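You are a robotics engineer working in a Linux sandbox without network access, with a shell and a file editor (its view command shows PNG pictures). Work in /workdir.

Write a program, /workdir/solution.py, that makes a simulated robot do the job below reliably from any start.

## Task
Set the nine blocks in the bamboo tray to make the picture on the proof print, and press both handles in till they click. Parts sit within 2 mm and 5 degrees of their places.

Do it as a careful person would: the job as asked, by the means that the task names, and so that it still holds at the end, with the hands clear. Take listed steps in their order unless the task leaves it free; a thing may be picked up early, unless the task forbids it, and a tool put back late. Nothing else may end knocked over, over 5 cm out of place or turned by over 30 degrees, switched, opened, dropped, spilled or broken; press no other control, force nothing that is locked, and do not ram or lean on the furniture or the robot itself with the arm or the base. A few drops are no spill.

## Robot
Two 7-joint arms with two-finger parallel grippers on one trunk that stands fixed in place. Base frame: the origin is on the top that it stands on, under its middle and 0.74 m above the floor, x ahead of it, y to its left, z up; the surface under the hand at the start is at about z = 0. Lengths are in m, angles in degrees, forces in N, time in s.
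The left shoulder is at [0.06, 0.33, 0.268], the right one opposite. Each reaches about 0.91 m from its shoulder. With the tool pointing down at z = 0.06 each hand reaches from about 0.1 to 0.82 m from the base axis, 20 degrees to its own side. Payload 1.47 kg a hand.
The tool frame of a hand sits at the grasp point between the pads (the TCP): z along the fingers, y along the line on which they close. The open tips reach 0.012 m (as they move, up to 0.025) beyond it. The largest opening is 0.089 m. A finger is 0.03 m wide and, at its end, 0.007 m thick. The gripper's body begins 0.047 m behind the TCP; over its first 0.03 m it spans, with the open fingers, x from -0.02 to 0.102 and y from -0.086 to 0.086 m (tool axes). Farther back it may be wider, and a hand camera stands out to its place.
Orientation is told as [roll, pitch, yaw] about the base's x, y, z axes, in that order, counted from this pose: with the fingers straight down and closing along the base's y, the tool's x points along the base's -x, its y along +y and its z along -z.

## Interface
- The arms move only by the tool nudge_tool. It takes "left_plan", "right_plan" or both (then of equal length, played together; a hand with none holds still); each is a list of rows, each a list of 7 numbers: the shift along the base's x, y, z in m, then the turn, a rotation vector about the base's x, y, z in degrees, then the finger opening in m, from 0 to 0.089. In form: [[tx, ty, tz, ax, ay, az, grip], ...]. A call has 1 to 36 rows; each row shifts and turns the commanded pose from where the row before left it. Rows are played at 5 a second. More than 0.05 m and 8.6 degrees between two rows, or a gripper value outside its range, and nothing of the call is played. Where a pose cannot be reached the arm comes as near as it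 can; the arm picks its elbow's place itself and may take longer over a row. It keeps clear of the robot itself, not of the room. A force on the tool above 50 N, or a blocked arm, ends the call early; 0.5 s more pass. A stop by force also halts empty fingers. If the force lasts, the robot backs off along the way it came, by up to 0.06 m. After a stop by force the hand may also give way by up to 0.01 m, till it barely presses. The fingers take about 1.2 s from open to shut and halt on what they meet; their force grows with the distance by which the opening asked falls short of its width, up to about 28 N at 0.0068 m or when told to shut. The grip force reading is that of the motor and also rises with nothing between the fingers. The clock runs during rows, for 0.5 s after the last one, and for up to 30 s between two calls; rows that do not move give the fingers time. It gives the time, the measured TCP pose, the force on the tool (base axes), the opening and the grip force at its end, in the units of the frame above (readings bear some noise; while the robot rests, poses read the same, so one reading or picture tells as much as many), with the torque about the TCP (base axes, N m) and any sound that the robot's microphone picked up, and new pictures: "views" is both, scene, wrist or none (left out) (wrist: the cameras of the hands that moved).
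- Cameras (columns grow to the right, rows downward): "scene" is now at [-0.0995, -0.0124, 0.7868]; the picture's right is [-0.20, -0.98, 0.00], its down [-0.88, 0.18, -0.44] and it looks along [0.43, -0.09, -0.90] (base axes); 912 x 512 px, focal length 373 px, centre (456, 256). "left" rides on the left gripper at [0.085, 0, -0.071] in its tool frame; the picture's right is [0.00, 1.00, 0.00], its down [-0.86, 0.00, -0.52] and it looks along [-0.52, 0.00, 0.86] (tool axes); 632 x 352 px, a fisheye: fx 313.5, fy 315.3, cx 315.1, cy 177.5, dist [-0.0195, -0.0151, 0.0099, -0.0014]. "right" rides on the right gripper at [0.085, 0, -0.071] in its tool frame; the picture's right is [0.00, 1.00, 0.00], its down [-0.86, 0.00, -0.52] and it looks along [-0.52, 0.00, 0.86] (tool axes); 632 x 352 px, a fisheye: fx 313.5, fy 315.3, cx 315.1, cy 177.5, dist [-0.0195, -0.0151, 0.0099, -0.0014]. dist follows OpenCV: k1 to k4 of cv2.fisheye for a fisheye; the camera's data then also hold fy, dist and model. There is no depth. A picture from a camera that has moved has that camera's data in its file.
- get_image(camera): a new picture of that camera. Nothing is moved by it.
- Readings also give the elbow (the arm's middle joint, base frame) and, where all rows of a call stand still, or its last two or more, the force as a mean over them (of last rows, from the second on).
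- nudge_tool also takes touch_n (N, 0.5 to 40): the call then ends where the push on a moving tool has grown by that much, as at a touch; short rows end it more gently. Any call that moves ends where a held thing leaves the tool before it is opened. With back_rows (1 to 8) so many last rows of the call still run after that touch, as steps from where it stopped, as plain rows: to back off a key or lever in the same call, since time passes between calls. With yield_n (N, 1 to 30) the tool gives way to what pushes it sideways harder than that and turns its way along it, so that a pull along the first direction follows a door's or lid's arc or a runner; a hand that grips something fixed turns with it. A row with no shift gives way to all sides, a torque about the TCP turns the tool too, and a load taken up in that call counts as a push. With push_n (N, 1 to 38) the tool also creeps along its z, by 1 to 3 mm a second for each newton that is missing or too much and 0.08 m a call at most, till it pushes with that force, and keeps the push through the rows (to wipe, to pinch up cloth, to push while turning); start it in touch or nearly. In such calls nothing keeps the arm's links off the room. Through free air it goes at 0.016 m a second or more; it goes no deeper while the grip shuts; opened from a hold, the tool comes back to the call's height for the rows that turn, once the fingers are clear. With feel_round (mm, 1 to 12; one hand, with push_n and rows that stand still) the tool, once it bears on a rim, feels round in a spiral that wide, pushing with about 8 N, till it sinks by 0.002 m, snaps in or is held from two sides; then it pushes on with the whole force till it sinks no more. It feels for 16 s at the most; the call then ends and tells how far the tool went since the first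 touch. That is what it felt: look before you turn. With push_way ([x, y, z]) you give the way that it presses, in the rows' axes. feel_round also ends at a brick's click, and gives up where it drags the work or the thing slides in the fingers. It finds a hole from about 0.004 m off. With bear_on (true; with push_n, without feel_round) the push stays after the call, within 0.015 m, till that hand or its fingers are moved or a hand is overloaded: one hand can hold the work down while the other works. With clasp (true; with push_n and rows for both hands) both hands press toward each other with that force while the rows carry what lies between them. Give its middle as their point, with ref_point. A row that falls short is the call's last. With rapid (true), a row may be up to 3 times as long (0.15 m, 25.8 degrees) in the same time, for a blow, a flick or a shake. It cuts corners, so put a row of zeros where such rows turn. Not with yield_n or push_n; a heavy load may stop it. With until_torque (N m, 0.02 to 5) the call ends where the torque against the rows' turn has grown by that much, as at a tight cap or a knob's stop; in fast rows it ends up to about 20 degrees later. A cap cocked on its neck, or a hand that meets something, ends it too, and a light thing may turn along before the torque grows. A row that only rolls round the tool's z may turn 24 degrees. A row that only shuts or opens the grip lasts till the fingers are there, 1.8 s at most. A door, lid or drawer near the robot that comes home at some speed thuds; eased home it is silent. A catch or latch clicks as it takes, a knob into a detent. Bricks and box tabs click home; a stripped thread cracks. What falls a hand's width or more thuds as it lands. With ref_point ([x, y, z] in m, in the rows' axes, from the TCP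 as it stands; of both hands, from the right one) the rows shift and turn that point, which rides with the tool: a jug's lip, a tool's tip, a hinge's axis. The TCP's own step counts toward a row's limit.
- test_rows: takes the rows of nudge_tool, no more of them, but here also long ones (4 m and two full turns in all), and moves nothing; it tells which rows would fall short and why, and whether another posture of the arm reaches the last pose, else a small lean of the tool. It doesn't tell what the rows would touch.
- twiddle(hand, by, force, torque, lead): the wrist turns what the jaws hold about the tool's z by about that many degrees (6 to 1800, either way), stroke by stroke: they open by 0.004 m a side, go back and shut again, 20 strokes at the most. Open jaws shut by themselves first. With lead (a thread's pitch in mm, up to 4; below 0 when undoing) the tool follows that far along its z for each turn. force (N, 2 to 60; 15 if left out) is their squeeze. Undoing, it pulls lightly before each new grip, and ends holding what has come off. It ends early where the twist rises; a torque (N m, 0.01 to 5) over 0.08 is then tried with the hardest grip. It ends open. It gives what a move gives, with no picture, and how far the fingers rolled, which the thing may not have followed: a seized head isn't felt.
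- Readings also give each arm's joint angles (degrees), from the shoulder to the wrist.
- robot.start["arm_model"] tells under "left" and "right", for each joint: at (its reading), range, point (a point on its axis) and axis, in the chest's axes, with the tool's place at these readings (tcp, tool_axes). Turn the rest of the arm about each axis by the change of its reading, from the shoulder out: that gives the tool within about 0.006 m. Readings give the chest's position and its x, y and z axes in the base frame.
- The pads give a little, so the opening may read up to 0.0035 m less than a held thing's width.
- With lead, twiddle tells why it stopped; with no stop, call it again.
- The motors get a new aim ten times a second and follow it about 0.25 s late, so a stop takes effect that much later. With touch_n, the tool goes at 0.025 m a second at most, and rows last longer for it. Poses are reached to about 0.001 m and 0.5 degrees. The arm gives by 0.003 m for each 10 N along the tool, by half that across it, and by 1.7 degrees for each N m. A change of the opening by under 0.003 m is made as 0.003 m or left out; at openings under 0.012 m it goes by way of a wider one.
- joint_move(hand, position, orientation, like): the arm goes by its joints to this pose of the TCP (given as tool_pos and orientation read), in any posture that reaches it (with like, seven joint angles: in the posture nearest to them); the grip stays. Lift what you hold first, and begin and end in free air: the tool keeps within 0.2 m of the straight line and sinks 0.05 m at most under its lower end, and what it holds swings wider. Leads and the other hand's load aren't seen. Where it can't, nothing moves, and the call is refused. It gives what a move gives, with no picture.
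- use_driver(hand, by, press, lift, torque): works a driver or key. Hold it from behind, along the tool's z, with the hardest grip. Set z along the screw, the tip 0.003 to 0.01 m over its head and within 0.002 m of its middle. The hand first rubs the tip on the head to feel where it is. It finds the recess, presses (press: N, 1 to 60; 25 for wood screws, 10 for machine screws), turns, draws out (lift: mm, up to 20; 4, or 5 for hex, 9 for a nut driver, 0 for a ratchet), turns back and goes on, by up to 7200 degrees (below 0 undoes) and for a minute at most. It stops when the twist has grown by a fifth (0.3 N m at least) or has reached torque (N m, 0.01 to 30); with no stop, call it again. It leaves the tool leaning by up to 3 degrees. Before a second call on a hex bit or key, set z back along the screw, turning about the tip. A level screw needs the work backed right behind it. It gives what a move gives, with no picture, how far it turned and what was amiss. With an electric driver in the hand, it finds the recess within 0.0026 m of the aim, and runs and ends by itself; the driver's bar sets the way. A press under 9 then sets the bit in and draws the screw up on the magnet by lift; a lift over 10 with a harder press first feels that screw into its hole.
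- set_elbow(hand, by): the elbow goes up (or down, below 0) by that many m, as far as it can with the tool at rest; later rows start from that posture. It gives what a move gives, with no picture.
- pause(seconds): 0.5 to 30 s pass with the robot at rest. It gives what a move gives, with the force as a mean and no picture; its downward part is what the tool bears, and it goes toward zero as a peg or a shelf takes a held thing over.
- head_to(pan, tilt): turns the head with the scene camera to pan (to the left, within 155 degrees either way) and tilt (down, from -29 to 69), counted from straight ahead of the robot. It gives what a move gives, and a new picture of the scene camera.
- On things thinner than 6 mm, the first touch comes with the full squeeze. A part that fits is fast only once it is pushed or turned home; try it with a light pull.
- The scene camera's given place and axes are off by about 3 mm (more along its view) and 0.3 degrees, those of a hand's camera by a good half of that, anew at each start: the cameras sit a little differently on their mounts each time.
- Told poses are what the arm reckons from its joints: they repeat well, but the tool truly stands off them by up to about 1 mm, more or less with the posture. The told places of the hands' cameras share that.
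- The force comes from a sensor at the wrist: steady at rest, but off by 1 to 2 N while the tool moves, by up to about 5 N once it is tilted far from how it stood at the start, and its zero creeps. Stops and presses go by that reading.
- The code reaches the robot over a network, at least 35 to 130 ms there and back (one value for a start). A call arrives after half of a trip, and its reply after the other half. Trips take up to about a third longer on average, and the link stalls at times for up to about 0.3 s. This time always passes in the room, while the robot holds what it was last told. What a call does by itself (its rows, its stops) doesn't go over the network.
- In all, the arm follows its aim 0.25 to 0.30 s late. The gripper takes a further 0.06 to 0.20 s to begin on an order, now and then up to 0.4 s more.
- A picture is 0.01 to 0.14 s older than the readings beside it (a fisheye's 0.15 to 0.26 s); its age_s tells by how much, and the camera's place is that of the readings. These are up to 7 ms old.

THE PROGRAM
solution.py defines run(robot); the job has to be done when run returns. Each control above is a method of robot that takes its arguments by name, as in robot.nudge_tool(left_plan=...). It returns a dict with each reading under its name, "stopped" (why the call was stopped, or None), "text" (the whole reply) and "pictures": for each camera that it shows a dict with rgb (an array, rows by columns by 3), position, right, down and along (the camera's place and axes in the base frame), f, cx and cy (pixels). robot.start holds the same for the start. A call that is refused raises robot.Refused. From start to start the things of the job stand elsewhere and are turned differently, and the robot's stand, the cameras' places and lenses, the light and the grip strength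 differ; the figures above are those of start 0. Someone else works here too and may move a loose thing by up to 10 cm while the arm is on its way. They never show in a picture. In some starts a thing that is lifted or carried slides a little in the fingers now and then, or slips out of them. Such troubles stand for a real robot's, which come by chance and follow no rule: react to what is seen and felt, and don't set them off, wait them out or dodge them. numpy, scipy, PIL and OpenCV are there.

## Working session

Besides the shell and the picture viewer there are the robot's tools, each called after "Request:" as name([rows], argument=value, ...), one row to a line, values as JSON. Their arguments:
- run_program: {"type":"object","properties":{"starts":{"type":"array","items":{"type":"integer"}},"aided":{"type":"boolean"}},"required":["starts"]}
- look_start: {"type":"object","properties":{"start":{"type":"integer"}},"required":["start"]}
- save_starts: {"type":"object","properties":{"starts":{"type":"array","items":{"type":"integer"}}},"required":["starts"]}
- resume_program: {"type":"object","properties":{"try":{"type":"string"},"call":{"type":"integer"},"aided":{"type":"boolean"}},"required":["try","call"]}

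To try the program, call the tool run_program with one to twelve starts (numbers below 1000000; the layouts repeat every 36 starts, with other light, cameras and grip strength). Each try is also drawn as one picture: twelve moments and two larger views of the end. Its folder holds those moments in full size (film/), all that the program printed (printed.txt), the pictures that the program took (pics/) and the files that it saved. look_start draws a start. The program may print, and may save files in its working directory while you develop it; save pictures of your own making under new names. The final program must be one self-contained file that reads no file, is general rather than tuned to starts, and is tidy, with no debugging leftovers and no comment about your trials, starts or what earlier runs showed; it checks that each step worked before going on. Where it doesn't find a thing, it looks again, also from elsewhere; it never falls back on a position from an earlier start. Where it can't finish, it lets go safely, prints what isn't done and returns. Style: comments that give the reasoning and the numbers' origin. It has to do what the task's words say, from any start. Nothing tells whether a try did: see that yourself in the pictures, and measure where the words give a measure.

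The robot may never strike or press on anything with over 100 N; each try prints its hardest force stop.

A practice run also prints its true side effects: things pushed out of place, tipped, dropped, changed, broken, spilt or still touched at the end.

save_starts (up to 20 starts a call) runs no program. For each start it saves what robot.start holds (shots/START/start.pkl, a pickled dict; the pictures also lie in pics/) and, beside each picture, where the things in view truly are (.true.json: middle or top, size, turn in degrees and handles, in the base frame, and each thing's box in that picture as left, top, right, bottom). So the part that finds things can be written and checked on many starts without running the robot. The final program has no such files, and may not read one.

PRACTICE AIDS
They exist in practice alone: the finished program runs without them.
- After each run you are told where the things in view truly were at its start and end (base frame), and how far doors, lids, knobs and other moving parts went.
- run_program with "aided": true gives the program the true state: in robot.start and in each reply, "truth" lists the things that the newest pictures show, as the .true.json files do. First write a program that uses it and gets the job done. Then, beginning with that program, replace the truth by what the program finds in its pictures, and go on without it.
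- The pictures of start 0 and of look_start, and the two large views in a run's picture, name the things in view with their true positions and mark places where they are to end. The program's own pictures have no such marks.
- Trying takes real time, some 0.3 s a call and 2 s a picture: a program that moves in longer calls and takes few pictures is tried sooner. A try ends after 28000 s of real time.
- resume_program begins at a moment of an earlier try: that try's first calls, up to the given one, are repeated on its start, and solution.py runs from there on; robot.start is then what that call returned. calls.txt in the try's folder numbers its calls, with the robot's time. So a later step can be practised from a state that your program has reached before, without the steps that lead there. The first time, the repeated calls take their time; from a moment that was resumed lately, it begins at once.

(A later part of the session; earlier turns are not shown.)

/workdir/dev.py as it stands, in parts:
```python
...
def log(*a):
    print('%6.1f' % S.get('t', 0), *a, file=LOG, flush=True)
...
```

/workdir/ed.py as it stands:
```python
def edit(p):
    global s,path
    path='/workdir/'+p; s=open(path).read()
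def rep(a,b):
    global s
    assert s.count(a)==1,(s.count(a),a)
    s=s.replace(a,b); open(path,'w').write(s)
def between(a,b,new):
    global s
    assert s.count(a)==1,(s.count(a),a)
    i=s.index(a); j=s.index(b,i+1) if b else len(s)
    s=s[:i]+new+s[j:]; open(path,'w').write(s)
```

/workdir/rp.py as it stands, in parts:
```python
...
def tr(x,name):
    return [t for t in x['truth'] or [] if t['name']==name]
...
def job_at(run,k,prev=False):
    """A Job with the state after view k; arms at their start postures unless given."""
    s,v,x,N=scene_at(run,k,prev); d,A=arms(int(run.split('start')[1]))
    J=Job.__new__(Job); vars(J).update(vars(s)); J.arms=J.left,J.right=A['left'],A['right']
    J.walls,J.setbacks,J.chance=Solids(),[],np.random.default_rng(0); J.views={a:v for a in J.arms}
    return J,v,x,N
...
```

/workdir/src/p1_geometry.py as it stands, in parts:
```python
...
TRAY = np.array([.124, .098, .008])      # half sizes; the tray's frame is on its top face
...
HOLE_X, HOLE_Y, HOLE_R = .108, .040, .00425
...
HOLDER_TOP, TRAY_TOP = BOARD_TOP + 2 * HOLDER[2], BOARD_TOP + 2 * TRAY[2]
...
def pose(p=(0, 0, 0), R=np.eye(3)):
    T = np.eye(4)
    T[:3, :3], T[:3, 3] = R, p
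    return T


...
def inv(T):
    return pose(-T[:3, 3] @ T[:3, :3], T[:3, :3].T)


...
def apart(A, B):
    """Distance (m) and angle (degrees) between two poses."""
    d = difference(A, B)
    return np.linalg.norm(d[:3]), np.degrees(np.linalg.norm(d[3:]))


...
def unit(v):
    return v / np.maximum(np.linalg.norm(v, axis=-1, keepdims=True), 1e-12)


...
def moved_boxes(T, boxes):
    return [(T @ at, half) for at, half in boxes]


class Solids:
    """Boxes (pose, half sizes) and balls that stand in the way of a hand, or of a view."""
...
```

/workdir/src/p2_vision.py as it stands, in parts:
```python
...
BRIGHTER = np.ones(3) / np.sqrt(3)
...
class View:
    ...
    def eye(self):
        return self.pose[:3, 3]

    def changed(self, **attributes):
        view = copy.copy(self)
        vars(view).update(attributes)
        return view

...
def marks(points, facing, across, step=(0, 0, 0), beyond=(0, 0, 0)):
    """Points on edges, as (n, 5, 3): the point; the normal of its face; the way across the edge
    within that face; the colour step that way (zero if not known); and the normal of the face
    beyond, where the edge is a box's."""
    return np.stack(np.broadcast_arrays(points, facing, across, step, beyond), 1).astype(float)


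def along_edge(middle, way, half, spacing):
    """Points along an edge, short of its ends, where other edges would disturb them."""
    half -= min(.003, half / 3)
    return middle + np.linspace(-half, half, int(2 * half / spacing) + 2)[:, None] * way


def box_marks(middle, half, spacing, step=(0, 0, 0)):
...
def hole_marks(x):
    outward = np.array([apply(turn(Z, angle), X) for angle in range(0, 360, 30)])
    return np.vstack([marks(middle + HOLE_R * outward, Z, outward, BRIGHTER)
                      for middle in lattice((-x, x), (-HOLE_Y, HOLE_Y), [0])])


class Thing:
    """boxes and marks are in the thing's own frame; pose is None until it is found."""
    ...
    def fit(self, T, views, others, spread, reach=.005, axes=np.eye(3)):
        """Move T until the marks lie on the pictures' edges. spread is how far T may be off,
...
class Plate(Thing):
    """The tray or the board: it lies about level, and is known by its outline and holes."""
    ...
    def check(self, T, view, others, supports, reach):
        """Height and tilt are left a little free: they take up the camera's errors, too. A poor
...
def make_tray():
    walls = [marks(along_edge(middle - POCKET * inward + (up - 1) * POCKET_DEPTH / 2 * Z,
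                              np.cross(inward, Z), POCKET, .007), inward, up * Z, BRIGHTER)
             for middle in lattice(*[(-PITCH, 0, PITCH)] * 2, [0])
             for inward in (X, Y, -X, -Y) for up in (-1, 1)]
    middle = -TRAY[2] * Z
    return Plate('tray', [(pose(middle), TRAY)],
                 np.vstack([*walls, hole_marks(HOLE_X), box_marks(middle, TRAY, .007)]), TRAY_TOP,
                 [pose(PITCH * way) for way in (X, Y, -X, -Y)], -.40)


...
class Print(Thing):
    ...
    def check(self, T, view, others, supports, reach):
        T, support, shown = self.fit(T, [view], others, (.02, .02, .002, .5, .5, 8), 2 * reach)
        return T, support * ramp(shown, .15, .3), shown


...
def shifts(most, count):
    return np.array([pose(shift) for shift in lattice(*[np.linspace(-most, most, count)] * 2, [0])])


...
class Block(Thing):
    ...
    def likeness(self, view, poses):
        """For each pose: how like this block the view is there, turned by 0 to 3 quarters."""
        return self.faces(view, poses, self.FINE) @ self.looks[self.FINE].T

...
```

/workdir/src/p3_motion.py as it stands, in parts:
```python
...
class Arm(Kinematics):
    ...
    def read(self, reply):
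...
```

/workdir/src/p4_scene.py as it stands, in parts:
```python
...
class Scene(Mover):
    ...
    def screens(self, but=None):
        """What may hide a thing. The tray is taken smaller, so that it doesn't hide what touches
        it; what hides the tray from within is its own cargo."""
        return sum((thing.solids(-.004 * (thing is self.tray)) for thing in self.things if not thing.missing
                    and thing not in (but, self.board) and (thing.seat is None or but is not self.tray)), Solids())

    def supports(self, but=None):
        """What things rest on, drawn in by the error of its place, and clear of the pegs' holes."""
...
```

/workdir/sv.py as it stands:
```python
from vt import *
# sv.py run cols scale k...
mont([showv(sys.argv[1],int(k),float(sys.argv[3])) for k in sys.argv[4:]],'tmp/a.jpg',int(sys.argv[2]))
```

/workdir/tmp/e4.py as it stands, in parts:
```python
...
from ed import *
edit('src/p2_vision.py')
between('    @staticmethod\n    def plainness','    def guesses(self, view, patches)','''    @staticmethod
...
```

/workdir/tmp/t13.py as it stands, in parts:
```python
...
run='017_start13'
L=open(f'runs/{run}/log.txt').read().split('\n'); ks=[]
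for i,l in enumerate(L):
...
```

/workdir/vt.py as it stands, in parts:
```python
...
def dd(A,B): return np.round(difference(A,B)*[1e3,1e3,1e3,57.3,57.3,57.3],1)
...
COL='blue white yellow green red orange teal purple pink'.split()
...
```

View /workdir/runs/019_start24/film.png

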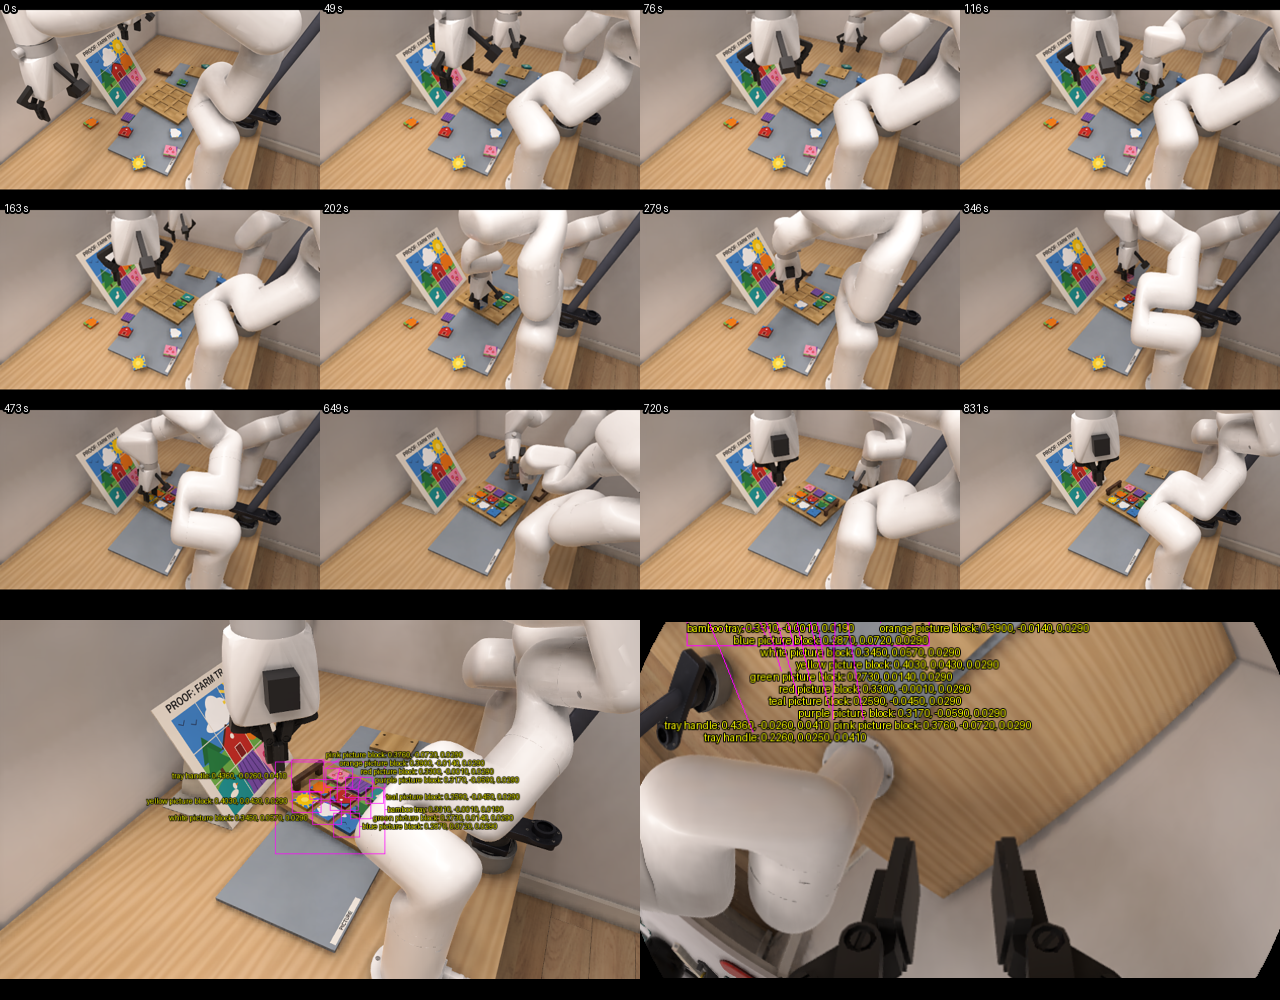

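```bash
cd /workdir && awk '$1>700 && $1<790' runs/019_start24/log.txt | cut -c1-420; sed -n 530,552p runs/019_start24/calls.txt | cut -c1-250; ls runs/019_start24 | grep -v pkl
```

```text
 702.9   CALL 514 nudge_tool ['heard: snap'] stopped in row 9 (left hand): the force on the tool changed by as much as was asked; the commanded pose now li [0.2268, 0.0237, 0.088] [0.2846, -0.0794, 0.1348]
 702.9   SEAT handle 1 err 0.7 -0.0 -1.1 yaw 0.5 tilt 0
 703.9 == PICK handle 2
 715.9 view 78 call 523 right eye [ 0.156 -0.072  0.178] 0.3s
 719.0 view 79 call 526 right eye [ 0.154 -0.07   0.126] 0.2s
 719.0   close_on right handle 2 (0.1457 -0.1712 0.0067 y92.9 t90.0) err 0.7 -1.2 -0.3 yaw -74.1 tilt 90 cost 20 yaw 135 lean 90 at [-0.021 -0.015  0.016] open 0.030
 726.7   HANDOVER from right
 732.2   REFUSED 535 joint_move it found no way there; nothing moved {'position': array([ 0.214, -0.042,  0.182]), 'orientation': array([-45.1,   0.2,  24.7]), 'like': array([   8.521,  -64.73 ,   70.581,  162.531,  106.345,   42.158, -154.   ])} from [2.8, -54.6, 33.9, 144.9, 51.3, 69.6, -102.5] [-55.2, 68.9, 96.6, 135.8, 144.0, -45.7, -141.7]
 732.2   TROUBLE joint_move was refused: it found no way there; nothing moved
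 741.3 view 80 call 539 left eye [ 0.115 -0.033  0.231] 0.1s
 741.3   in hand change [-0.   1.5 -0.6  0.  -0.   0. ] err 0.6 -2.1 -2.0 yaw 0.0 tilt 45 tray (0.3307 -0.0004 0.0259 y-13.5 t0.2)
 741.3   close_on left handle 2 (0.2606 -0.1011 0.1080 y115.0 t45.1) err 0.6 -2.1 -2.0 yaw 0.0 tilt 45 cost 0 yaw 0 lean 0 at [-0.     0.019  0.033] open 0.030
 754.2   TROUBLE the right arm came out in another posture
 759.4   CALL 547 joint_move [] stopped (right hand): the arm was blocked (upper arm on something outside); the commanded pose is now the meas [0.2337, -0.0873, 0.1318] [0.1959, -0.2846, 0.4177]
 759.4   TROUBLE the right arm stopped on its way: stopped (right hand): the arm was blocked (upper arm on something outside); the commanded pose is now the measured one
 765.0   handed; width 0.0139 F [-0.4  0.8  0.3]
 773.7 view 81 call 557 left eye [ 0.411 -0.127  0.209] 0.1s
 781.7   touch z 0.0803 off [ 0.2 -0.4 -0.1 -0.1 -0.1  0.4] F [-0.7  0.6  0.9] True
530 726.7 s nudge_tool
531 729.2 s joint_move
532 730.2 s joint_move
533 732.2 s joint_move
534 738.9 s nudge_tool
535 740.3 s nudge_tool
536 741.3 s pause
537 741.4 s get_image
538 742.8 s nudge_tool
539 745.0 s nudge_tool
540 746.4 s nudge_tool
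541 747.6 s nudge_tool
542 751.0 s nudge_tool
543 754.2 s joint_move
544 756.4 s joint_move
545 759.4 s joint_move
546 760.9 s joint_move
547 762.2 s joint_move
548 763.6 s joint_move
549 765.0 s joint_move
550 767.5 s joint_move
551 769.1 s joint_move
552 771.2 s joint_move
calls.txt
film
film.png
log.txt
pics
printed.txt
solution.py
```

```bash
cd /workdir && awk '$1>468' runs/019_start34/log.txt | grep -vE "touch z|in hand change" | cut -c1-200 | head -120
```

```text
 468.1 view 51 call 306 left eye [0.253 0.287 0.139] 0.1s
 468.1   close_on left white (0.3253 0.2867 0.0076 y-88.9 t3.7) err 0.3 -0.3 1.6 yaw 0.1 tilt 0 cost 0 yaw 180 lean 0 at [0.    0.    0.022] open 0.060
 488.4 view 52 call 318 left eye [ 0.268 -0.159  0.183] 0.2s
 496.6 view 53 call 325 left eye [ 0.268 -0.136  0.146] 0.2s
 496.6   OFF [ 2.55 -1.16 -0.11  0.21 -0.15  0.04] height 0.0
 507.0 view 54 call 334 left eye [ 0.271 -0.137  0.173] 0.3s
 507.0   SEAT white err 0.2 -1.2 -1.1 yaw -0.5 tilt 1
 508.5 == PICK orange
 522.9 view 55 call 343 right eye [ 0.411 -0.097  0.177] 0.7s
 525.9 view 56 call 346 right eye [ 0.409 -0.099  0.155] 0.6s
 525.9   close_on right orange (0.3427 -0.1426 0.0326 y31.9 t1.1) err -0.3 -0.6 -0.4 yaw -0.1 tilt 1 cost 40 yaw -90 lean 0 at [-0.008  0.     0.022] open 0.060
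 537.5 view 57 call 354 right eye [ 0.407 -0.155  0.185] 0.3s MOVED 9 board(0.3049 -0.4029 0.0210 y-91.4 t0.0)
 545.8 view 58 call 361 right eye [ 0.404 -0.156  0.129] 0.2s
 545.8   OFF [ 1.29  1.88 -0.32 -0.37  0.41 -0.37] height 0.0
 552.7 view 59 call 368 right eye [ 0.407 -0.155  0.128] 0.1s
 552.7   OFF [-0.1   0.62  1.07 -0.23  0.06  0.03] height 0.0
 559.5 view 60 call 375 right eye [ 0.407 -0.154  0.128] 0.1s
 559.5   OFF [-0.45  0.15  1.24  0.28  0.05 -0.03] height 0.0
 566.4 view 61 call 382 right eye [ 0.407 -0.153  0.128] 0.1s
 566.4   OFF [-1.45 -0.25  0.7   0.28 -0.4  -0.01] height 0.0
 572.7 view 62 call 389 right eye [ 0.404 -0.153  0.129] 0.2s
 572.7   OFF [ 0.95  0.   -0.22  0.65  0.35  0.04] height 0.0
 579.1 view 63 call 396 right eye [ 0.405 -0.155  0.128] 0.1s
 579.1   OFF [ 0.93  0.99  0.51  0.01 -0.17  0.02] height 0.0
 587.6   TROUBLE the block in row 2, column 3 does not go in
 588.6 == PICK red
 596.7 view 64 call 409 right eye [ 0.19 -0.13  0.18] 0.3s MOVED 7 red(0.2723 -0.1305 0.0297 y-10.1 t4.9)err 1.3 -0.5 -0.3 yaw -0.1 tilt 6
 599.6 view 65 call 412 right eye [ 0.185 -0.125  0.153] 0.3s
 599.6   close_on right red (0.2719 -0.1305 0.0297 y-10.1 t5.8) err 0.9 -0.5 -0.3 yaw -0.1 tilt 6 cost 0 yaw 90 lean 0 at [0.    0.    0.022] open 0.060
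 611.2 view 66 call 420 right eye [ 0.184 -0.12   0.184] 0.4s
 619.6 view 67 call 427 right eye [ 0.182 -0.117  0.12 ] 0.3s
 619.6   OFF [-3.39 -1.58 -1.95  0.78  4.69  0.02] height 0.0
 629.9 view 68 call 436 right eye [ 0.185 -0.121  0.152] 0.3s
 629.9   SEAT red err 0.9 0.2 -0.6 yaw 0.2 tilt 1
 631.6 == PICK purple
 639.3 view 69 call 442 right eye [0.116 0.178 0.175] 0.1s
 642.2 view 70 call 445 right eye [0.114 0.176 0.128] 0.2s
 642.2   close_on right purple (0.0816 0.0936 0.0064 y-111.4 t1.0) err 0.6 -0.4 0.4 yaw -0.4 tilt 0 cost 0 yaw 90 lean 0 at [0.    0.    0.022] open 0.060
 656.8 view 71 call 454 right eye [ 0.175 -0.18   0.183] 0.4s
 665.2 view 72 call 461 right eye [ 0.175 -0.176  0.126] 0.5s
 665.2   OFF [-1.38 -2.31 -0.08  0.06 -0.14  0.38] height 0.0
 675.8 view 73 call 470 right eye [ 0.172 -0.179  0.15 ] 0.5s
 675.8   SEAT purple err 1.6 -0.2 -0.8 yaw 0.2 tilt 1
 677.7 == PICK orange
 681.5 view 74 call 475 right eye [ 0.241 -0.131  0.177] 0.4s
 684.5 view 75 call 478 right eye [ 0.242 -0.131  0.15 ] 0.3s
 684.5   close_on right orange (0.3296 -0.1431 0.0279 y-8.3 t0.7) err 0.6 -0.1 -1.1 yaw -0.3 tilt 1 cost 40 yaw 90 lean 0 at [0.    0.    0.022] open 0.053
 695.0 view 76 call 486 right eye [ 0.243 -0.13   0.183] 0.5s
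 703.9 view 77 call 493 right eye [ 0.245 -0.128  0.125] 0.3s
 703.9   OFF [-1.37 -1.77 -0.09 -0.04  0.15  0.02] height 0.0
 714.0 view 78 call 502 right eye [ 0.243 -0.129  0.152] 0.3s
 714.0   SEAT orange err 1.1 -0.2 -1.0 yaw 0.2 tilt 1
 715.8 == INSPECT
 720.8 view 79 call 506 right eye [ 0.37  -0.12   0.271] 0.5s
 720.8 == DRAW (0.2697 -0.1340 0.0250 y-8.7 t0.7)
 726.8 view 80 call 510 right eye [ 0.183 -0.121  0.178] 0.5s
 729.8 view 81 call 513 right eye [ 0.181 -0.122  0.149] 0.3s
 729.8   close_on right red (0.2710 -0.1336 0.0279 y-9.1 t2.3) err 1.0 0.4 -0.1 yaw -0.1 tilt 1 cost 40 yaw 90 lean 0 at [0.    0.    0.022] open 0.053
 738.7   SEAT red err 1.4 0.5 -1.0 yaw 0.2 tilt 1
 740.4   tray (0.2924 -0.1345 0.0250 y-8.8 t0.9)
 740.4 == PICK handle 2
 748.8 view 82 call 524 right eye [ 0.361 -0.59   0.18 ] 0.5s
 752.2 view 83 call 527 right eye [ 0.361 -0.591  0.128] 0.6s
 752.2   close_on right handle 2 (0.2919 -0.5128 0.0068 y-97.9 t90.0) err -0.1 0.2 -0.2 yaw 32.1 tilt 90 cost 20 yaw 135 lean 90 at [ 0.021 -0.015  0.016] open 0.030
 760.7   HANDOVER from right
 772.9 view 84 call 539 left eye [0.302 0.055 0.231] 0.2s
 772.9   close_on left handle 2 (0.2580 -0.1006 0.1063 y-60.5 t45.1) err 0.0 -1.6 -0.7 yaw -0.5 tilt 45 cost 0 yaw 0 lean 0 at [-0.     0.02   0.033] open 0.030
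 785.1   handed; width 0.014 F [ 0.4  0.7 -0.7]
 789.5   REFUSED 549 joint_move it found no way there; nothing moved {'position': array([ 0.199, -0.084,  0.133]), 'orientation': array([  3.066,  -8.06 , 105.9  ]), 'like': array([-34.376, -52.174,  
 789.5   TROUBLE joint_move was refused: it found no way there; nothing moved
 798.7 view 85 call 553 left eye [ 0.166 -0.222  0.211] 0.1s
 810.5 view 86 call 562 right eye [ 0.312 -0.141  0.197] 0.1s
 811.8 view 87 call 564 left eye [ 0.164 -0.221  0.15 ] 0.1s
 811.8   OFF [ 1.79 -1.52  0.78  0.07 -0.    0.32] height 0.0
 822.0   PRESS (0.1838 -0.1188 0.0384 y170.8 t0.6) err -0.2 -0.8 -1.6 yaw -0.2 tilt 1
 829.7   CALL 575 nudge_tool ['heard: snap'] stopped in row 11 (left hand): the force on the tool changed by as much as was asked; the commanded pose now l [0.1832, -0.1191, 0.0859] [0.2511, -0.0788, 
 829.7   SEAT handle 2 err -0.4 -0.6 -0.7 yaw 0.2 tilt 1
 833.1 == PICK handle 1
 844.7 view 88 call 583 right eye [ 0.472 -0.506  0.18 ] 1.9s MOVED 12 handle 1(0.4422 -0.4106 0.0153 y-14.2 t84.1)err -1.8 3.4 -2.7 yaw 36.8 tilt 90
 850.4 view 89 call 586 right eye [ 0.498 -0.511  0.127] 1.8s LOST handle 1
 858.1 view 90 call 590 right eye [ 0.555 -0.43   0.298] 0.3s found handle 1(0.4422 -0.4106 0.0153 y-14.2 t84.1)err -1.8 3.4 -2.7 yaw 36.8 tilt 90
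 864.8 view 91 call 595 right eye [ 0.401 -0.337  0.192] 0.3s
 867.8 view 92 call 598 right eye [ 0.403 -0.336  0.147] 0.2s
 867.8   close_on right handle 1 (0.4434 -0.4147 0.0141 y-3.8 t81.1) err -0.6 -0.7 -3.9 yaw 47.2 tilt 90 cost 20 yaw 45 lean 90 at [0.021 0.015 0.016] open 0.030
 876.5   HANDOVER from right
 891.4 view 93 call 612 left eye [ 0.113 -0.031  0.23 ] 0.2s
 891.4   close_on left handle 1 (0.2625 -0.1001 0.1086 y-61.4 t45.2) err 1.5 -0.1 -1.4 yaw -0.4 tilt 46 cost 0 yaw 180 lean 0 at [-0.    -0.022  0.033] open 0.030
 903.9   handed; width 0.014 F [ 0.2  1.  -0.4]
 913.8 view 94 call 626 left eye [ 0.413 -0.047  0.211] 0.1s
 925.4 view 95 call 635 right eye [ 0.539 -0.226  0.175] 0.3s
 926.9 view 96 call 637 left eye [ 0.415 -0.047  0.153] 0.1s
 926.9   OFF [-2.75  1.66  0.62  0.41  0.28 -0.14] height 0.0
 935.5 view 97 call 645 right eye [ 0.539 -0.226  0.175] 0.3s MOVED 6 handle 1(0.3956 -0.1511 0.0415 y172.0 t0.1)err -1.4 -0.1 -1.5 yaw 1.0 tilt 1
 937.1 view 98 call 647 left eye [ 0.413 -0.046  0.152] 0.2s
 937.1   drops in True
 940.6   PRESS (0.3977 -0.1534 0.0414 y171.1 t0.9) err 0.7 -2.4 -1.6 yaw 0.1 tilt 1
 949.2   CALL 653 nudge_tool ['heard: snap'] stopped in row 14 (left hand): the force on the tool changed by as much as was asked; the commanded pose now l [0.3981, -0.1535, 0.088] [0.4357, -0.2237, 0
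 949.2   SEAT handle 1 err 0.8 -1.4 -0.6 yaw 0.1 tilt 1
 950.2 == INSPECT
 957.5 view 99 call 659 right eye [ 0.337 -0.049  0.277] 0.4s
 960.0 END views 99 real 1211 {'block slipped out of fingers': 2, 'a finger landed on something b': 1, 'block does not go in': 1, 'joint_move was refused: it fou': 1}
```

```bash
cd /workdir && export OMP_NUM_THREADS=1 && cat > tmp/t15.py <<'E'
import sys; sys.path.insert(0,'/workdir')
from rp import *
run='019_start34'
for k in (54,57,58,59,63,64,66,68,73,78,79,81,86,99):
    J,v,x,N=job_at(run,k); b=N['white']; t=tr(x,'white picture block'); ty=tr(x,'bamboo tray')
    T=J.tray.pose@b.seats[0]
    lk=b.likeness(v,T@shifts(.0015,3)).max(0)
    r=b.check(T,v,J.screens(b),J.supports(b),.004)
    print(k,t and (t[0]['centre'],t[0]['yaw'],t[0]['tilt']),ty and ty[0]['centre'],'lk',lk,'off',dd(T,r[0]),'q %.2f sh %.2f'%r[1:])
E
python3 tmp/t15.py; python3 sv.py 019_start34 2 1.2 58 63 79 99; awk '$1>535 && $1<590' runs/019_start34/log.txt | cut -c1-200
```

```text
54 ([0.28, -0.074, 0.028], -8.0, 1) [0.271, -0.134, 0.018] lk [0.903 0.334 0.328 0.429] off [ 0.6 -0.   2.1 -4.  -0.5 -0.2] q 0.84 sh 1.00
57 ([0.28, -0.074, 0.028], -8.0, 1) [0.271, -0.134, 0.018] lk [ 0.767  0.242 -0.001  0.356] off [2.  0.4 0.8 0.3 2.4 1.1] q 0.04 sh 0.42
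58 ([0.28, -0.074, 0.028], -8.0, 1) [0.271, -0.134, 0.018] lk [0.626 0.08  0.036 0.38 ] off [2.1 0.2 0.3 0.1 0.4 0.4] q 0.01 sh 0.41
59 ([0.28, -0.074, 0.028], -8.0, 1) [0.271, -0.134, 0.018] lk [0.589 0.011 0.027 0.432] off [ 7.8 -3.3  4.5  0.8  0.7  0.4] q 0.00 sh 0.36
63 ([0.28, -0.074, 0.028], -8.0, 1) [0.271, -0.134, 0.018] lk [0.608 0.037 0.028 0.407] off [ 7.7 -3.2  4.5  0.8  0.6  0.3] q 0.00 sh 0.39
64 ([0.28, -0.074, 0.028], -8.0, 1) [0.271, -0.134, 0.018] lk [0.974 0.487 0.28  0.378] off [ 0.2  0.1  0.5  0.1 -0.8  0.1] q 0.98 sh 1.00
66 ([0.279, -0.071, 0.03], -6.0, 5) [0.27, -0.134, 0.018] lk [0.796 0.524 0.315 0.306] off [ 0.3  2.8  2.3  5.4 -1.7  2.2] q 0.97 sh 0.97
68 ([0.279, -0.071, 0.03], -6.0, 5) [0.27, -0.134, 0.018] lk [0.713 0.538 0.21  0.192] off [ 0.7  2.8  2.   4.9 -1.4  2.1] q 0.86 sh 0.90
73 ([0.279, -0.071, 0.03], -6.0, 5) [0.27, -0.134, 0.018] lk [0.703 0.529 0.396 0.244] off [-0.4  3.   3.1  3.2 -1.8  1. ] q 0.92 sh 1.00
78 ([0.279, -0.071, 0.03], -6.0, 5) [0.27, -0.134, 0.018] lk [0.69  0.409 0.324 0.339] off [ 0.6  3.4  2.4  4.7 -1.2  1.7] q 0.93 sh 0.91
79 ([0.279, -0.071, 0.03], -6.0, 5) [0.27, -0.134, 0.018] lk [0.878 0.426 0.312 0.405] off [0.3 3.  3.1 4.1 0.9 2.5] q 0.99 sh 1.00
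81 ([0.279, -0.071, 0.03], -6.0, 5) [0.27, -0.134, 0.018] lk [0.703 0.543 0.201 0.19 ] off [ 1.   2.8  1.9  4.9 -1.2  2.2] q 0.84 sh 0.89
86 ([0.3, -0.072, 0.03], -7.0, 5) [0.291, -0.135, 0.018] lk [0.755 0.443 0.306 0.349] off [ 0.5  2.9  2.6  4.2 -1.1  2.3] q 0.96 sh 1.00
99 ([0.3, -0.072, 0.03], -7.0, 5) [0.291, -0.135, 0.018] lk [0.927 0.468 0.279 0.396] off [0.3 2.9 5.4 0.5 3.1 2.6] q 0.97 sh 1.00
 537.5 view 57 call 354 right eye [ 0.407 -0.155  0.185] 0.3s MOVED 9 board(0.3049 -0.4029 0.0210 y-91.4 t0.0)
 537.5   in hand change [-0.6  0.1  1.8  0.1 -0.1 -0.2] err 0.2 0.3 -0.6 yaw 0.6 tilt 1 tray (0.2688 -0.1333 0.0248 y-8.6 t0.9)
 544.7   touch z 0.0571 off [-0.7  0.4  1.1  0.3 -0.1  0.2] F [-0.2 -0.5  0.2] True
 545.8 view 58 call 361 right eye [ 0.404 -0.156  0.129] 0.2s
 545.8   in hand change [ 0.4 -0.1 -0.5  0.  -0.1 -0.1] err 0.6 -0.1 0.4 yaw 0.7 tilt 2 tray (0.2685 -0.1331 0.0252 y-8.6 t0.6)
 545.8   OFF [ 1.29  1.88 -0.32 -0.37  0.41 -0.37] height 0.0
 551.5   touch z 0.0559 off [ 1.  -0.1 -0.9  0.3  0.2 -0.1] F [0.6 0.4 0.2] True
 552.7 view 59 call 368 right eye [ 0.407 -0.155  0.128] 0.1s
 552.7   in hand change [ 1.3  0.5 -2.   0.   0.1 -0. ] err 0.4 -0.1 0.3 yaw 0.3 tilt 1 tray (0.2682 -0.1332 0.0254 y-8.6 t0.6)
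 552.7   OFF [-0.1   0.62  1.07 -0.23  0.06  0.03] height 0.0
 558.4   touch z 0.0557 off [ 0.7  0.2 -1.7 -0.4  0.  -0. ] F [-0.1 -0.4  0.5] True
 559.5 view 60 call 375 right eye [ 0.407 -0.154  0.128] 0.1s
 559.5   in hand change [ 1.9 -0.2 -1.8  0.  -0.1 -0. ] err 0.6 -0.4 0.6 yaw 0.5 tilt 1 tray (0.2683 -0.1331 0.0253 y-8.6 t0.6)
 559.5   OFF [-0.45  0.15  1.24  0.28  0.05 -0.03] height 0.0
 565.2   touch z 0.0561 off [ 0.2  0.4 -1.3 -0.3  0.3 -0.1] F [ 0.  -0.4  0.6] True
 566.4 view 61 call 382 right eye [ 0.407 -0.153  0.128] 0.1s
 566.4   in hand change [ 1.2 -0.2 -1.7  0.  -0.1 -0.1] err 0.5 0.2 0.3 yaw 0.4 tilt 1 tray (0.2678 -0.1330 0.0252 y-8.6 t0.6)
 566.4   OFF [-1.45 -0.25  0.7   0.28 -0.4  -0.01] height 0.0
 571.5   touch z 0.0569 off [-0.2  0.1  0.1 -0.6 -0.1  0. ] F [-0.1 -0.2  0.6] True
 572.7 view 62 call 389 right eye [ 0.404 -0.153  0.129] 0.2s
 572.7   in hand change [ 1.6  0.2 -1.6  0.   0.3  0.1] err 0.8 -0.4 0.7 yaw 0.4 tilt 1 tray (0.2683 -0.1333 0.0255 y-8.6 t0.6)
 572.7   OFF [ 0.95  0.   -0.22  0.65  0.35  0.04] height 0.0
 578.0   touch z 0.0565 off [-0.3 -0.3 -0.2 -0.1  0.1 -0. ] F [ 0.  -0.1 -0.5] True
 579.1 view 63 call 396 right eye [ 0.405 -0.155  0.128] 0.1s
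 579.1   in hand change [ 0.7 -0.1 -1.2  0.  -0.1  0. ] err 0.9 -0.3 -0.0 yaw 0.4 tilt 1 tray (0.2681 -0.1332 0.0251 y-8.6 t0.6)
 579.1   OFF [ 0.93  0.99  0.51  0.01 -0.17  0.02] height 0.0
 584.6   touch z 0.0562 off [ 0.4  0.6 -0.8  0.1 -0.  -0. ] F [ 0.1 -0.2 -0.1] True
 587.6   TROUBLE the block in row 2, column 3 does not go in
 588.6 == PICK red
```

View /workdir/tmp/a.jpg

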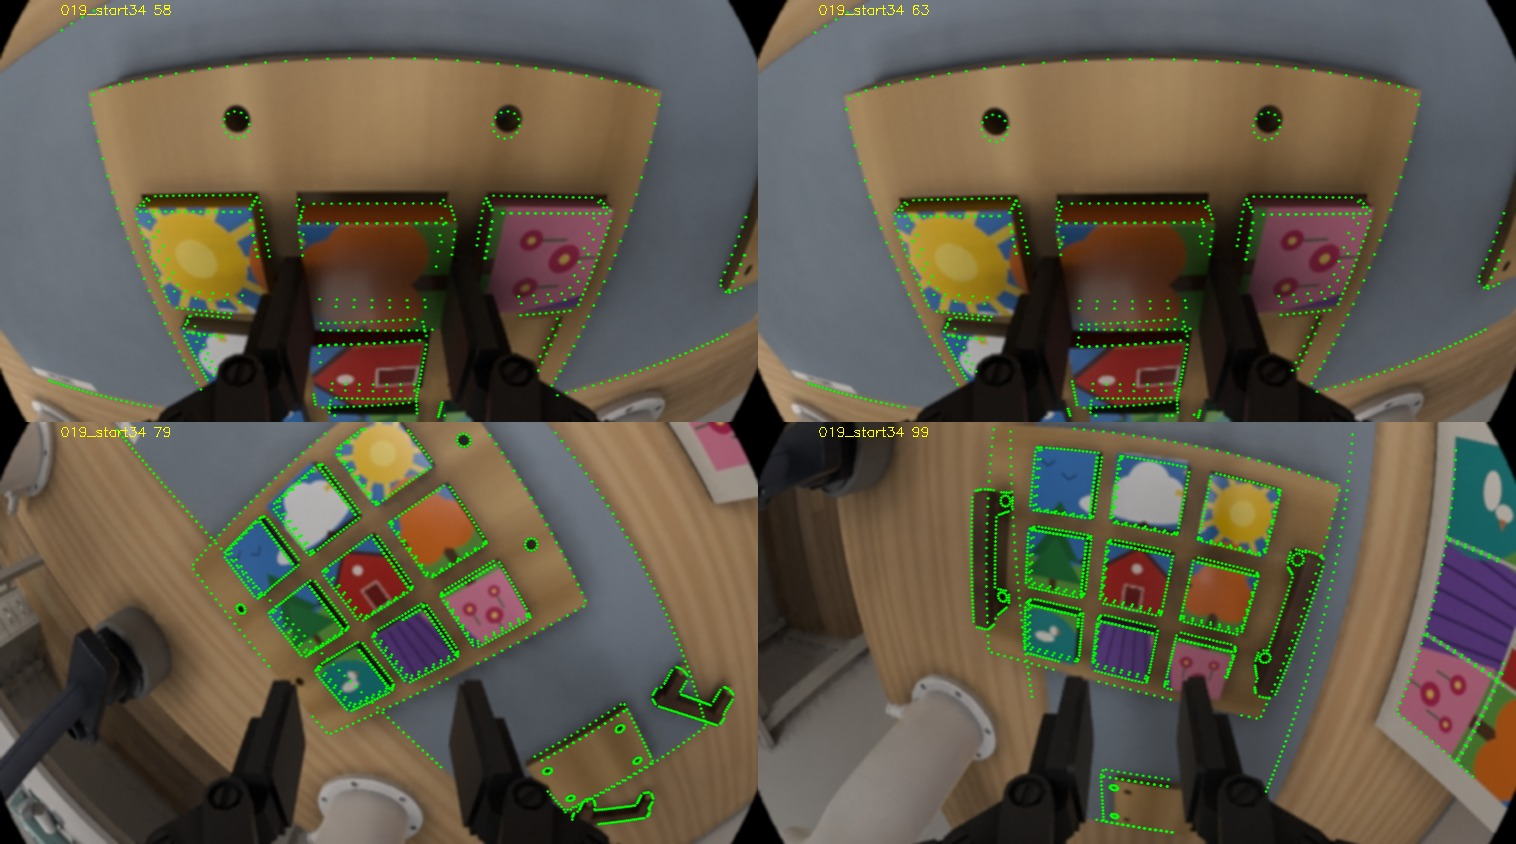

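```bash
cd /workdir && export OMP_NUM_THREADS=1 && cat > tmp/t16.py <<'E'
import sys; sys.path.insert(0,'/workdir')
from rp import *
import multiprocessing as mp
def variant(name):
    t=make_tray(); n=len(box_marks(-TRAY[2]*Z,TRAY,.007)); inner=t.marks[:-n]; box=t.marks[-n:]
    if name=='old': return t
    top=box[box[:,1,2]>.5].copy(); top[:,4]=0
    if name=='top0': t.marks=np.vstack([inner,top]); return t
    top[:,3]=-unit(np.array([1,.5,-.2])) if name in('topr','topr2') else -BRIGHTER
    t.marks=np.vstack([inner,top]+([hole_marks(HOLE_X)] if name.endswith('2') else [])); return t
NAMES=['old','top0','topb','topr','topr2']
def one(run):
    out=[]; TR={n:variant(n) for n in NAMES}; H=Thing('h',[(pose(),TRAY)],np.vstack([hole_marks(HOLE_X)]*2))
    for k in range(5,len(glob.glob(f'runs/{run}/v*.pkl'))):
        J,v,x,N=job_at(run,k,True); t=tr(x,'bamboo tray')
        if not t or J.tray.pose is None or np.linalg.norm(v.eye[:2]-J.tray.pose[:2,3])>.22 or v.eye[2]>.3: continue
        row=[]
        for n in NAMES:
            P=TR[n]; P.cargo=J.tray.cargo; H.cargo=[]
            T,q,sh=P.check(J.tray.pose,v,J.screens(J.tray),None,.004)
            oth=J.screens(J.tray)+Solids(moved_boxes(T,P.cargo))
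            U,sup,_=H.fit(T,[v],oth,(.01,.01,1e-5,.01,.01,.01),.004)
            e=(T[:3,3]-t[0]['centre']-.008*Z)*1e3
            row.append([q,sh,1e3*apart(T,U)[0] if sup>.6 else np.nan,*e])
        out.append((run,k,v.eye[2],np.array(row)))
    return out
if __name__=='__main__':
    with mp.Pool(2) as p: R=sum(p.map(one,[r.split('/')[1] for r in sorted(glob.glob('runs/019_*'))]),[])
    pickle.dump(R,open('tmp/t16.pkl','wb'))
    A=np.array([r[3] for r in R]); ok=A[:,0,1]>.25; A=A[ok]; print(len(A))
    for i,n in enumerate(NAMES):
        h=A[:,i,2]; h=h[~np.isnan(h)]; e=np.linalg.norm(A[:,i,3:5],axis=1)
        print(n,'q',np.percentile(A[:,i,0],[1,5,50]),'hole',np.percentile(h,[50,90,97,100]),'exy',np.percentile(e,[50,90,97,100]),'ez',np.percentile(A[:,i,5],[3,50,97]))
E
time python3 tmp/t16.py
```

```text
389
old q [0.733 0.771 0.905] hole [0.177 0.705 1.385 2.567] exy [0.962 1.603 2.066 3.74 ] ez [-1.938 -1.083 -0.23 ]
top0 q [0.753 0.804 0.921] hole [0.111 0.538 0.768 1.118] exy [0.953 1.477 1.79  3.683] ez [-1.794 -1.032 -0.108]
topb q [0.433 0.528 0.768] hole [0.103 0.455 0.751 1.072] exy [0.955 1.536 1.786 8.185] ez [-1.796 -1.023 -0.089]
topr q [0.61  0.671 0.865] hole [0.108 0.501 0.812 1.054] exy [0.954 1.466 1.798 4.84 ] ez [-1.745 -0.989 -0.069]
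topr2 q [0.647 0.698 0.876] hole [0.08  0.44  0.808 1.021] exy [0.946 1.509 1.798 4.84 ] ez [-1.764 -1.012 -0.065]
real	1m24.803s
user	2m41.022s
sys	0m1.125s
```

```bash
cd /workdir && export OMP_NUM_THREADS=1 && python3 - <<'E'
from ed import *
edit('src/p2_vision.py')
rep("""    middle = -TRAY[2] * Z
    return Plate('tray', [(pose(middle), TRAY)],
                 np.vstack([*walls, hole_marks(HOLE_X), box_marks(middle, TRAY, .007)]), TRAY_TOP,
""","""    # Of its outline only the top face's counts: the lower edges can't be told from their shadow.
    rim = [marks(along_edge(TRAY * outward, np.cross(outward, Z), TRAY @ np.abs(np.cross(outward, Z)), .007), Z, outward)
           for outward in (X, Y, -X, -Y)]
    return Plate('tray', [(pose(-TRAY[2] * Z), TRAY)], np.vstack([*walls, *rim, hole_marks(HOLE_X)]), TRAY_TOP,
""")
E
cat > tmp/t17.py <<'E'
import sys; sys.path.insert(0,'/workdir')
from rp import *
import re
for run in sorted(glob.glob('runs/019_*')):
    run=run[5:]; L=open(f'runs/{run}/log.txt').read().split('\n'); ks=[]; on=False
    for l in L:
        if '==' in l: on='INSPECT' in l
        m=re.search(r'view (\d+) call',l)
        if on and m: ks.append(int(m.group(1)))
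    V=[]
    for k in ks:
        J,v,x,N=job_at(run,k); T,q,sh=J.tray.check(J.tray.pose,v,J.screens(J.tray),None,.004); V.append((k,v,T))
    for t in J.things:
        if t.seat is not None: t.pose=T@t.seat
    J.tray.pose=T
    V=[(k,v.changed(pose=T@inv(U)@v.pose)) for k,v,U in V]
    pairs=[(a,b) for a,b in itertools.combinations(V,2)]
    pairs.sort(key=lambda p:-np.linalg.norm(p[0][1].eye-p[1][1].eye))
    for (ka,a),(kb,b) in pairs[:2]:
        r=[]
        for n in COL:
            B=N[n]; U,sup,sh=B.fit(B.pose,[a,b],J.screens(B),(.005,.005,.005,5,5,5),.005,T[:3,:3]); d=dd(B.seat,inv(T)@U)
            r.append([np.hypot(*d[:2]),d[2],np.hypot(*d[3:5]),abs(d[5]),sup,sh])
        r=np.array(r)
        print(run,ka,kb,'base %.2f'%np.linalg.norm(a.eye-b.eye),'\n  xy',r[:,0].round(1),'z',r[:,1],'\n  tilt',r[:,2].round(1),'yaw',r[:,3],'sup',r[:,4].min().round(2),r[:,5].min().round(2))
E
python3 tmp/t17.py
```

```text
019_start1 64 84 base 0.20 
  xy [1.  0.9 0.7 0.1 0.7 0.6 0.4 0.5 0.4] z [-0.2  0.  -0.2 -0.2 -0.2  0.3 -0.1 -0.6  0.2] 
  tilt [1.5 0.2 1.  1.4 1.6 1.7 1.6 2.7 1.4] yaw [0.  0.1 0.1 0.4 0.2 0.4 0.1 0.2 0.8] sup 0.74 0.76
019_start13 62 75 base 0.25 
  xy [0.9 0.3 0.6 1.1 0.9 0.5 0.5 0.4 0.3] z [-0.6  0.6 -0.3 -1.2 -0.9 -0.2 -1.4 -0.7  0.1] 
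  tilt [1.9 2.4 2.3 1.7 1.4 1.9 1.4 1.8 0.9] yaw [0.3 0.9 0.3 0.4 0.4 0.2 0.  0.4 0.8] sup 0.75 0.45
019_start13 62 72 base 0.20 
  xy [0.6 0.5 0.6 0.5 0.9 0.3 0.5 0.6 0.3] z [ 0.   0.8 -0.  -0.4 -0.7  0.1 -1.2  0.   0.1] 
  tilt [1.8 2.6 1.4 1.6 0.9 1.5 1.3 2.6 1.7] yaw [0.1 0.9 0.2 0.  0.5 0.2 0.  0.3 0.9] sup 0.75 0.5
019_start15 59 73 base 0.06 
  xy [0.8 0.4 0.2 0.5 0.4 0.5 0.8 0.6 1.2] z [ 1.5  0.9 -0.5 -0.1  0.7 -0.   0.3  0.5 -0.9] 
  tilt [0.5 0.9 2.5 1.3 2.2 2.4 1.2 1.7 2.2] yaw [0.1 0.6 0.3 0.3 0.3 0.2 0.4 0.4 0.3] sup 0.54 0.77
019_start16 63 76 base 0.21 
  xy [0.9 0.8 0.8 0.2 0.4 0.5 1.3 0.4 0.6] z [ 0.4  0.9  0.5  0.2 -0.6  0.5 -1.2  0.2  0.6] 
  tilt [1.7 1.8 2.  1.2 1.9 1.4 1.9 2.2 2.7] yaw [0.1 0.5 0.6 0.1 0.7 0.6 0.  0.2 0.8] sup 0.75 0.65
019_start16 63 79 base 0.21 
  xy [0.9 0.9 1.  0.4 0.4 0.7 1.4 0.4 0.6] z [ 0.5  1.2  0.8  0.4 -0.5  0.8 -1.4  0.3  0.6] 
  tilt [1.5 1.8 1.7 1.2 1.7 1.8 1.9 1.9 1.9] yaw [0.  0.6 0.6 0.  0.7 0.6 0.2 0.3 0.7] sup 0.76 0.64
019_start24 67 85 base 0.19 
  xy [0.9 0.7 0.4 0.8 0.6 0.6 1.2 0.9 0.6] z [ 0.  -2.  -0.9 -0.  -0.2 -0.   0.2  0.1  0.3] 
  tilt [1.7 1.  2.1 1.6 0.6 1.1 0.9 1.8 2. ] yaw [0.1 0.7 0.2 0.7 0.  0.3 0.3 0.1 0.2] sup 0.74 0.56
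019_start24 67 84 base 0.19 
  xy [0.9 0.5 0.5 0.8 1.  0.8 1.1 0.9 0.6] z [-0.  -0.1 -1.3 -0.1  0.1 -0.1  0.3  0.3  0.5] 
  tilt [1.5 1.6 0.5 1.2 1.5 1.2 1.  1.6 1.8] yaw [0.1 1.  0.2 0.7 0.3 0.  0.4 0.  0.3] sup 0.74 0.61
019_start3 64 71 base 0.22 
  xy [0.5 0.6 0.7 0.5 0.8 0.5 0.5 0.7 0.6] z [ 0.1  0.3  0.  -0.2 -0.9 -0.3  0.  -0.1 -0.3] 
  tilt [1.9 1.9 2.1 0.9 1.  1.5 0.8 0.4 1.3] yaw [0.7 0.9 0.1 0.1 0.4 0.3 0.4 0.2 0.6] sup 0.72 0.66
019_start3 64 70 base 0.21 
  xy [0.6 0.7 0.7 0.5 0.9 0.4 0.7 0.8 0.6] z [ 0.3  0.3  0.1 -0.  -1.1 -0.1 -0.6 -0.2 -0.3] 
  tilt [1.9 2.7 2.1 0.9 1.  1.6 0.6 0.6 1.3] yaw [0.4 0.7 0.1 0.1 0.3 0.  0.3 0.2 0.5] sup 0.74 0.64
019_start34 79 99 base 0.09 
  xy [0.3 2.9 1.2 1.1 0.5 1.3 1.8 1.3 0.9] z [ 0.8  2.9  0.9 -0.5  0.9  0.1 -1.8 -0.7  0.2] 
  tilt [2.  3.5 1.  2.3 1.7 2.6 1.9 2.7 2.5] yaw [0.  2.8 0.1 0.  0.4 0.2 0.3 0.3 0.3] sup 0.69 0.68
019_start9 76 77 base 0.15 
  xy [0.7 0.8 0.9 0.6 1.1 0.5 0.7 0.1 0.1] z [ 0.6  0.7  0.1 -0.  -0.1 -1.1 -0.4 -0.3 -0.1] 
  tilt [2.1 1.3 1.9 2.1 0.3 0.8 1.1 2.  1.3] yaw [0.4 0.  0.3 0.1 0.1 0.1 0.2 0.8 0.5] sup 0.71 0.37
019_start9 77 78 base 0.15 
  xy [0.7 0.7 1.  0.6 1.1 0.4 0.7 0.2 0.2] z [ 0.6  0.6  0.2 -0.   0.1 -1.5 -0.4 -0.2 -0.7] 
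  tilt [2.3 1.2 2.7 2.1 1.2 1.7 1.  2.1 2.1] yaw [0.6 0.1 0.1 0.1 0.1 0.3 0.3 0.7 0.5] sup 0.73 0.37
```

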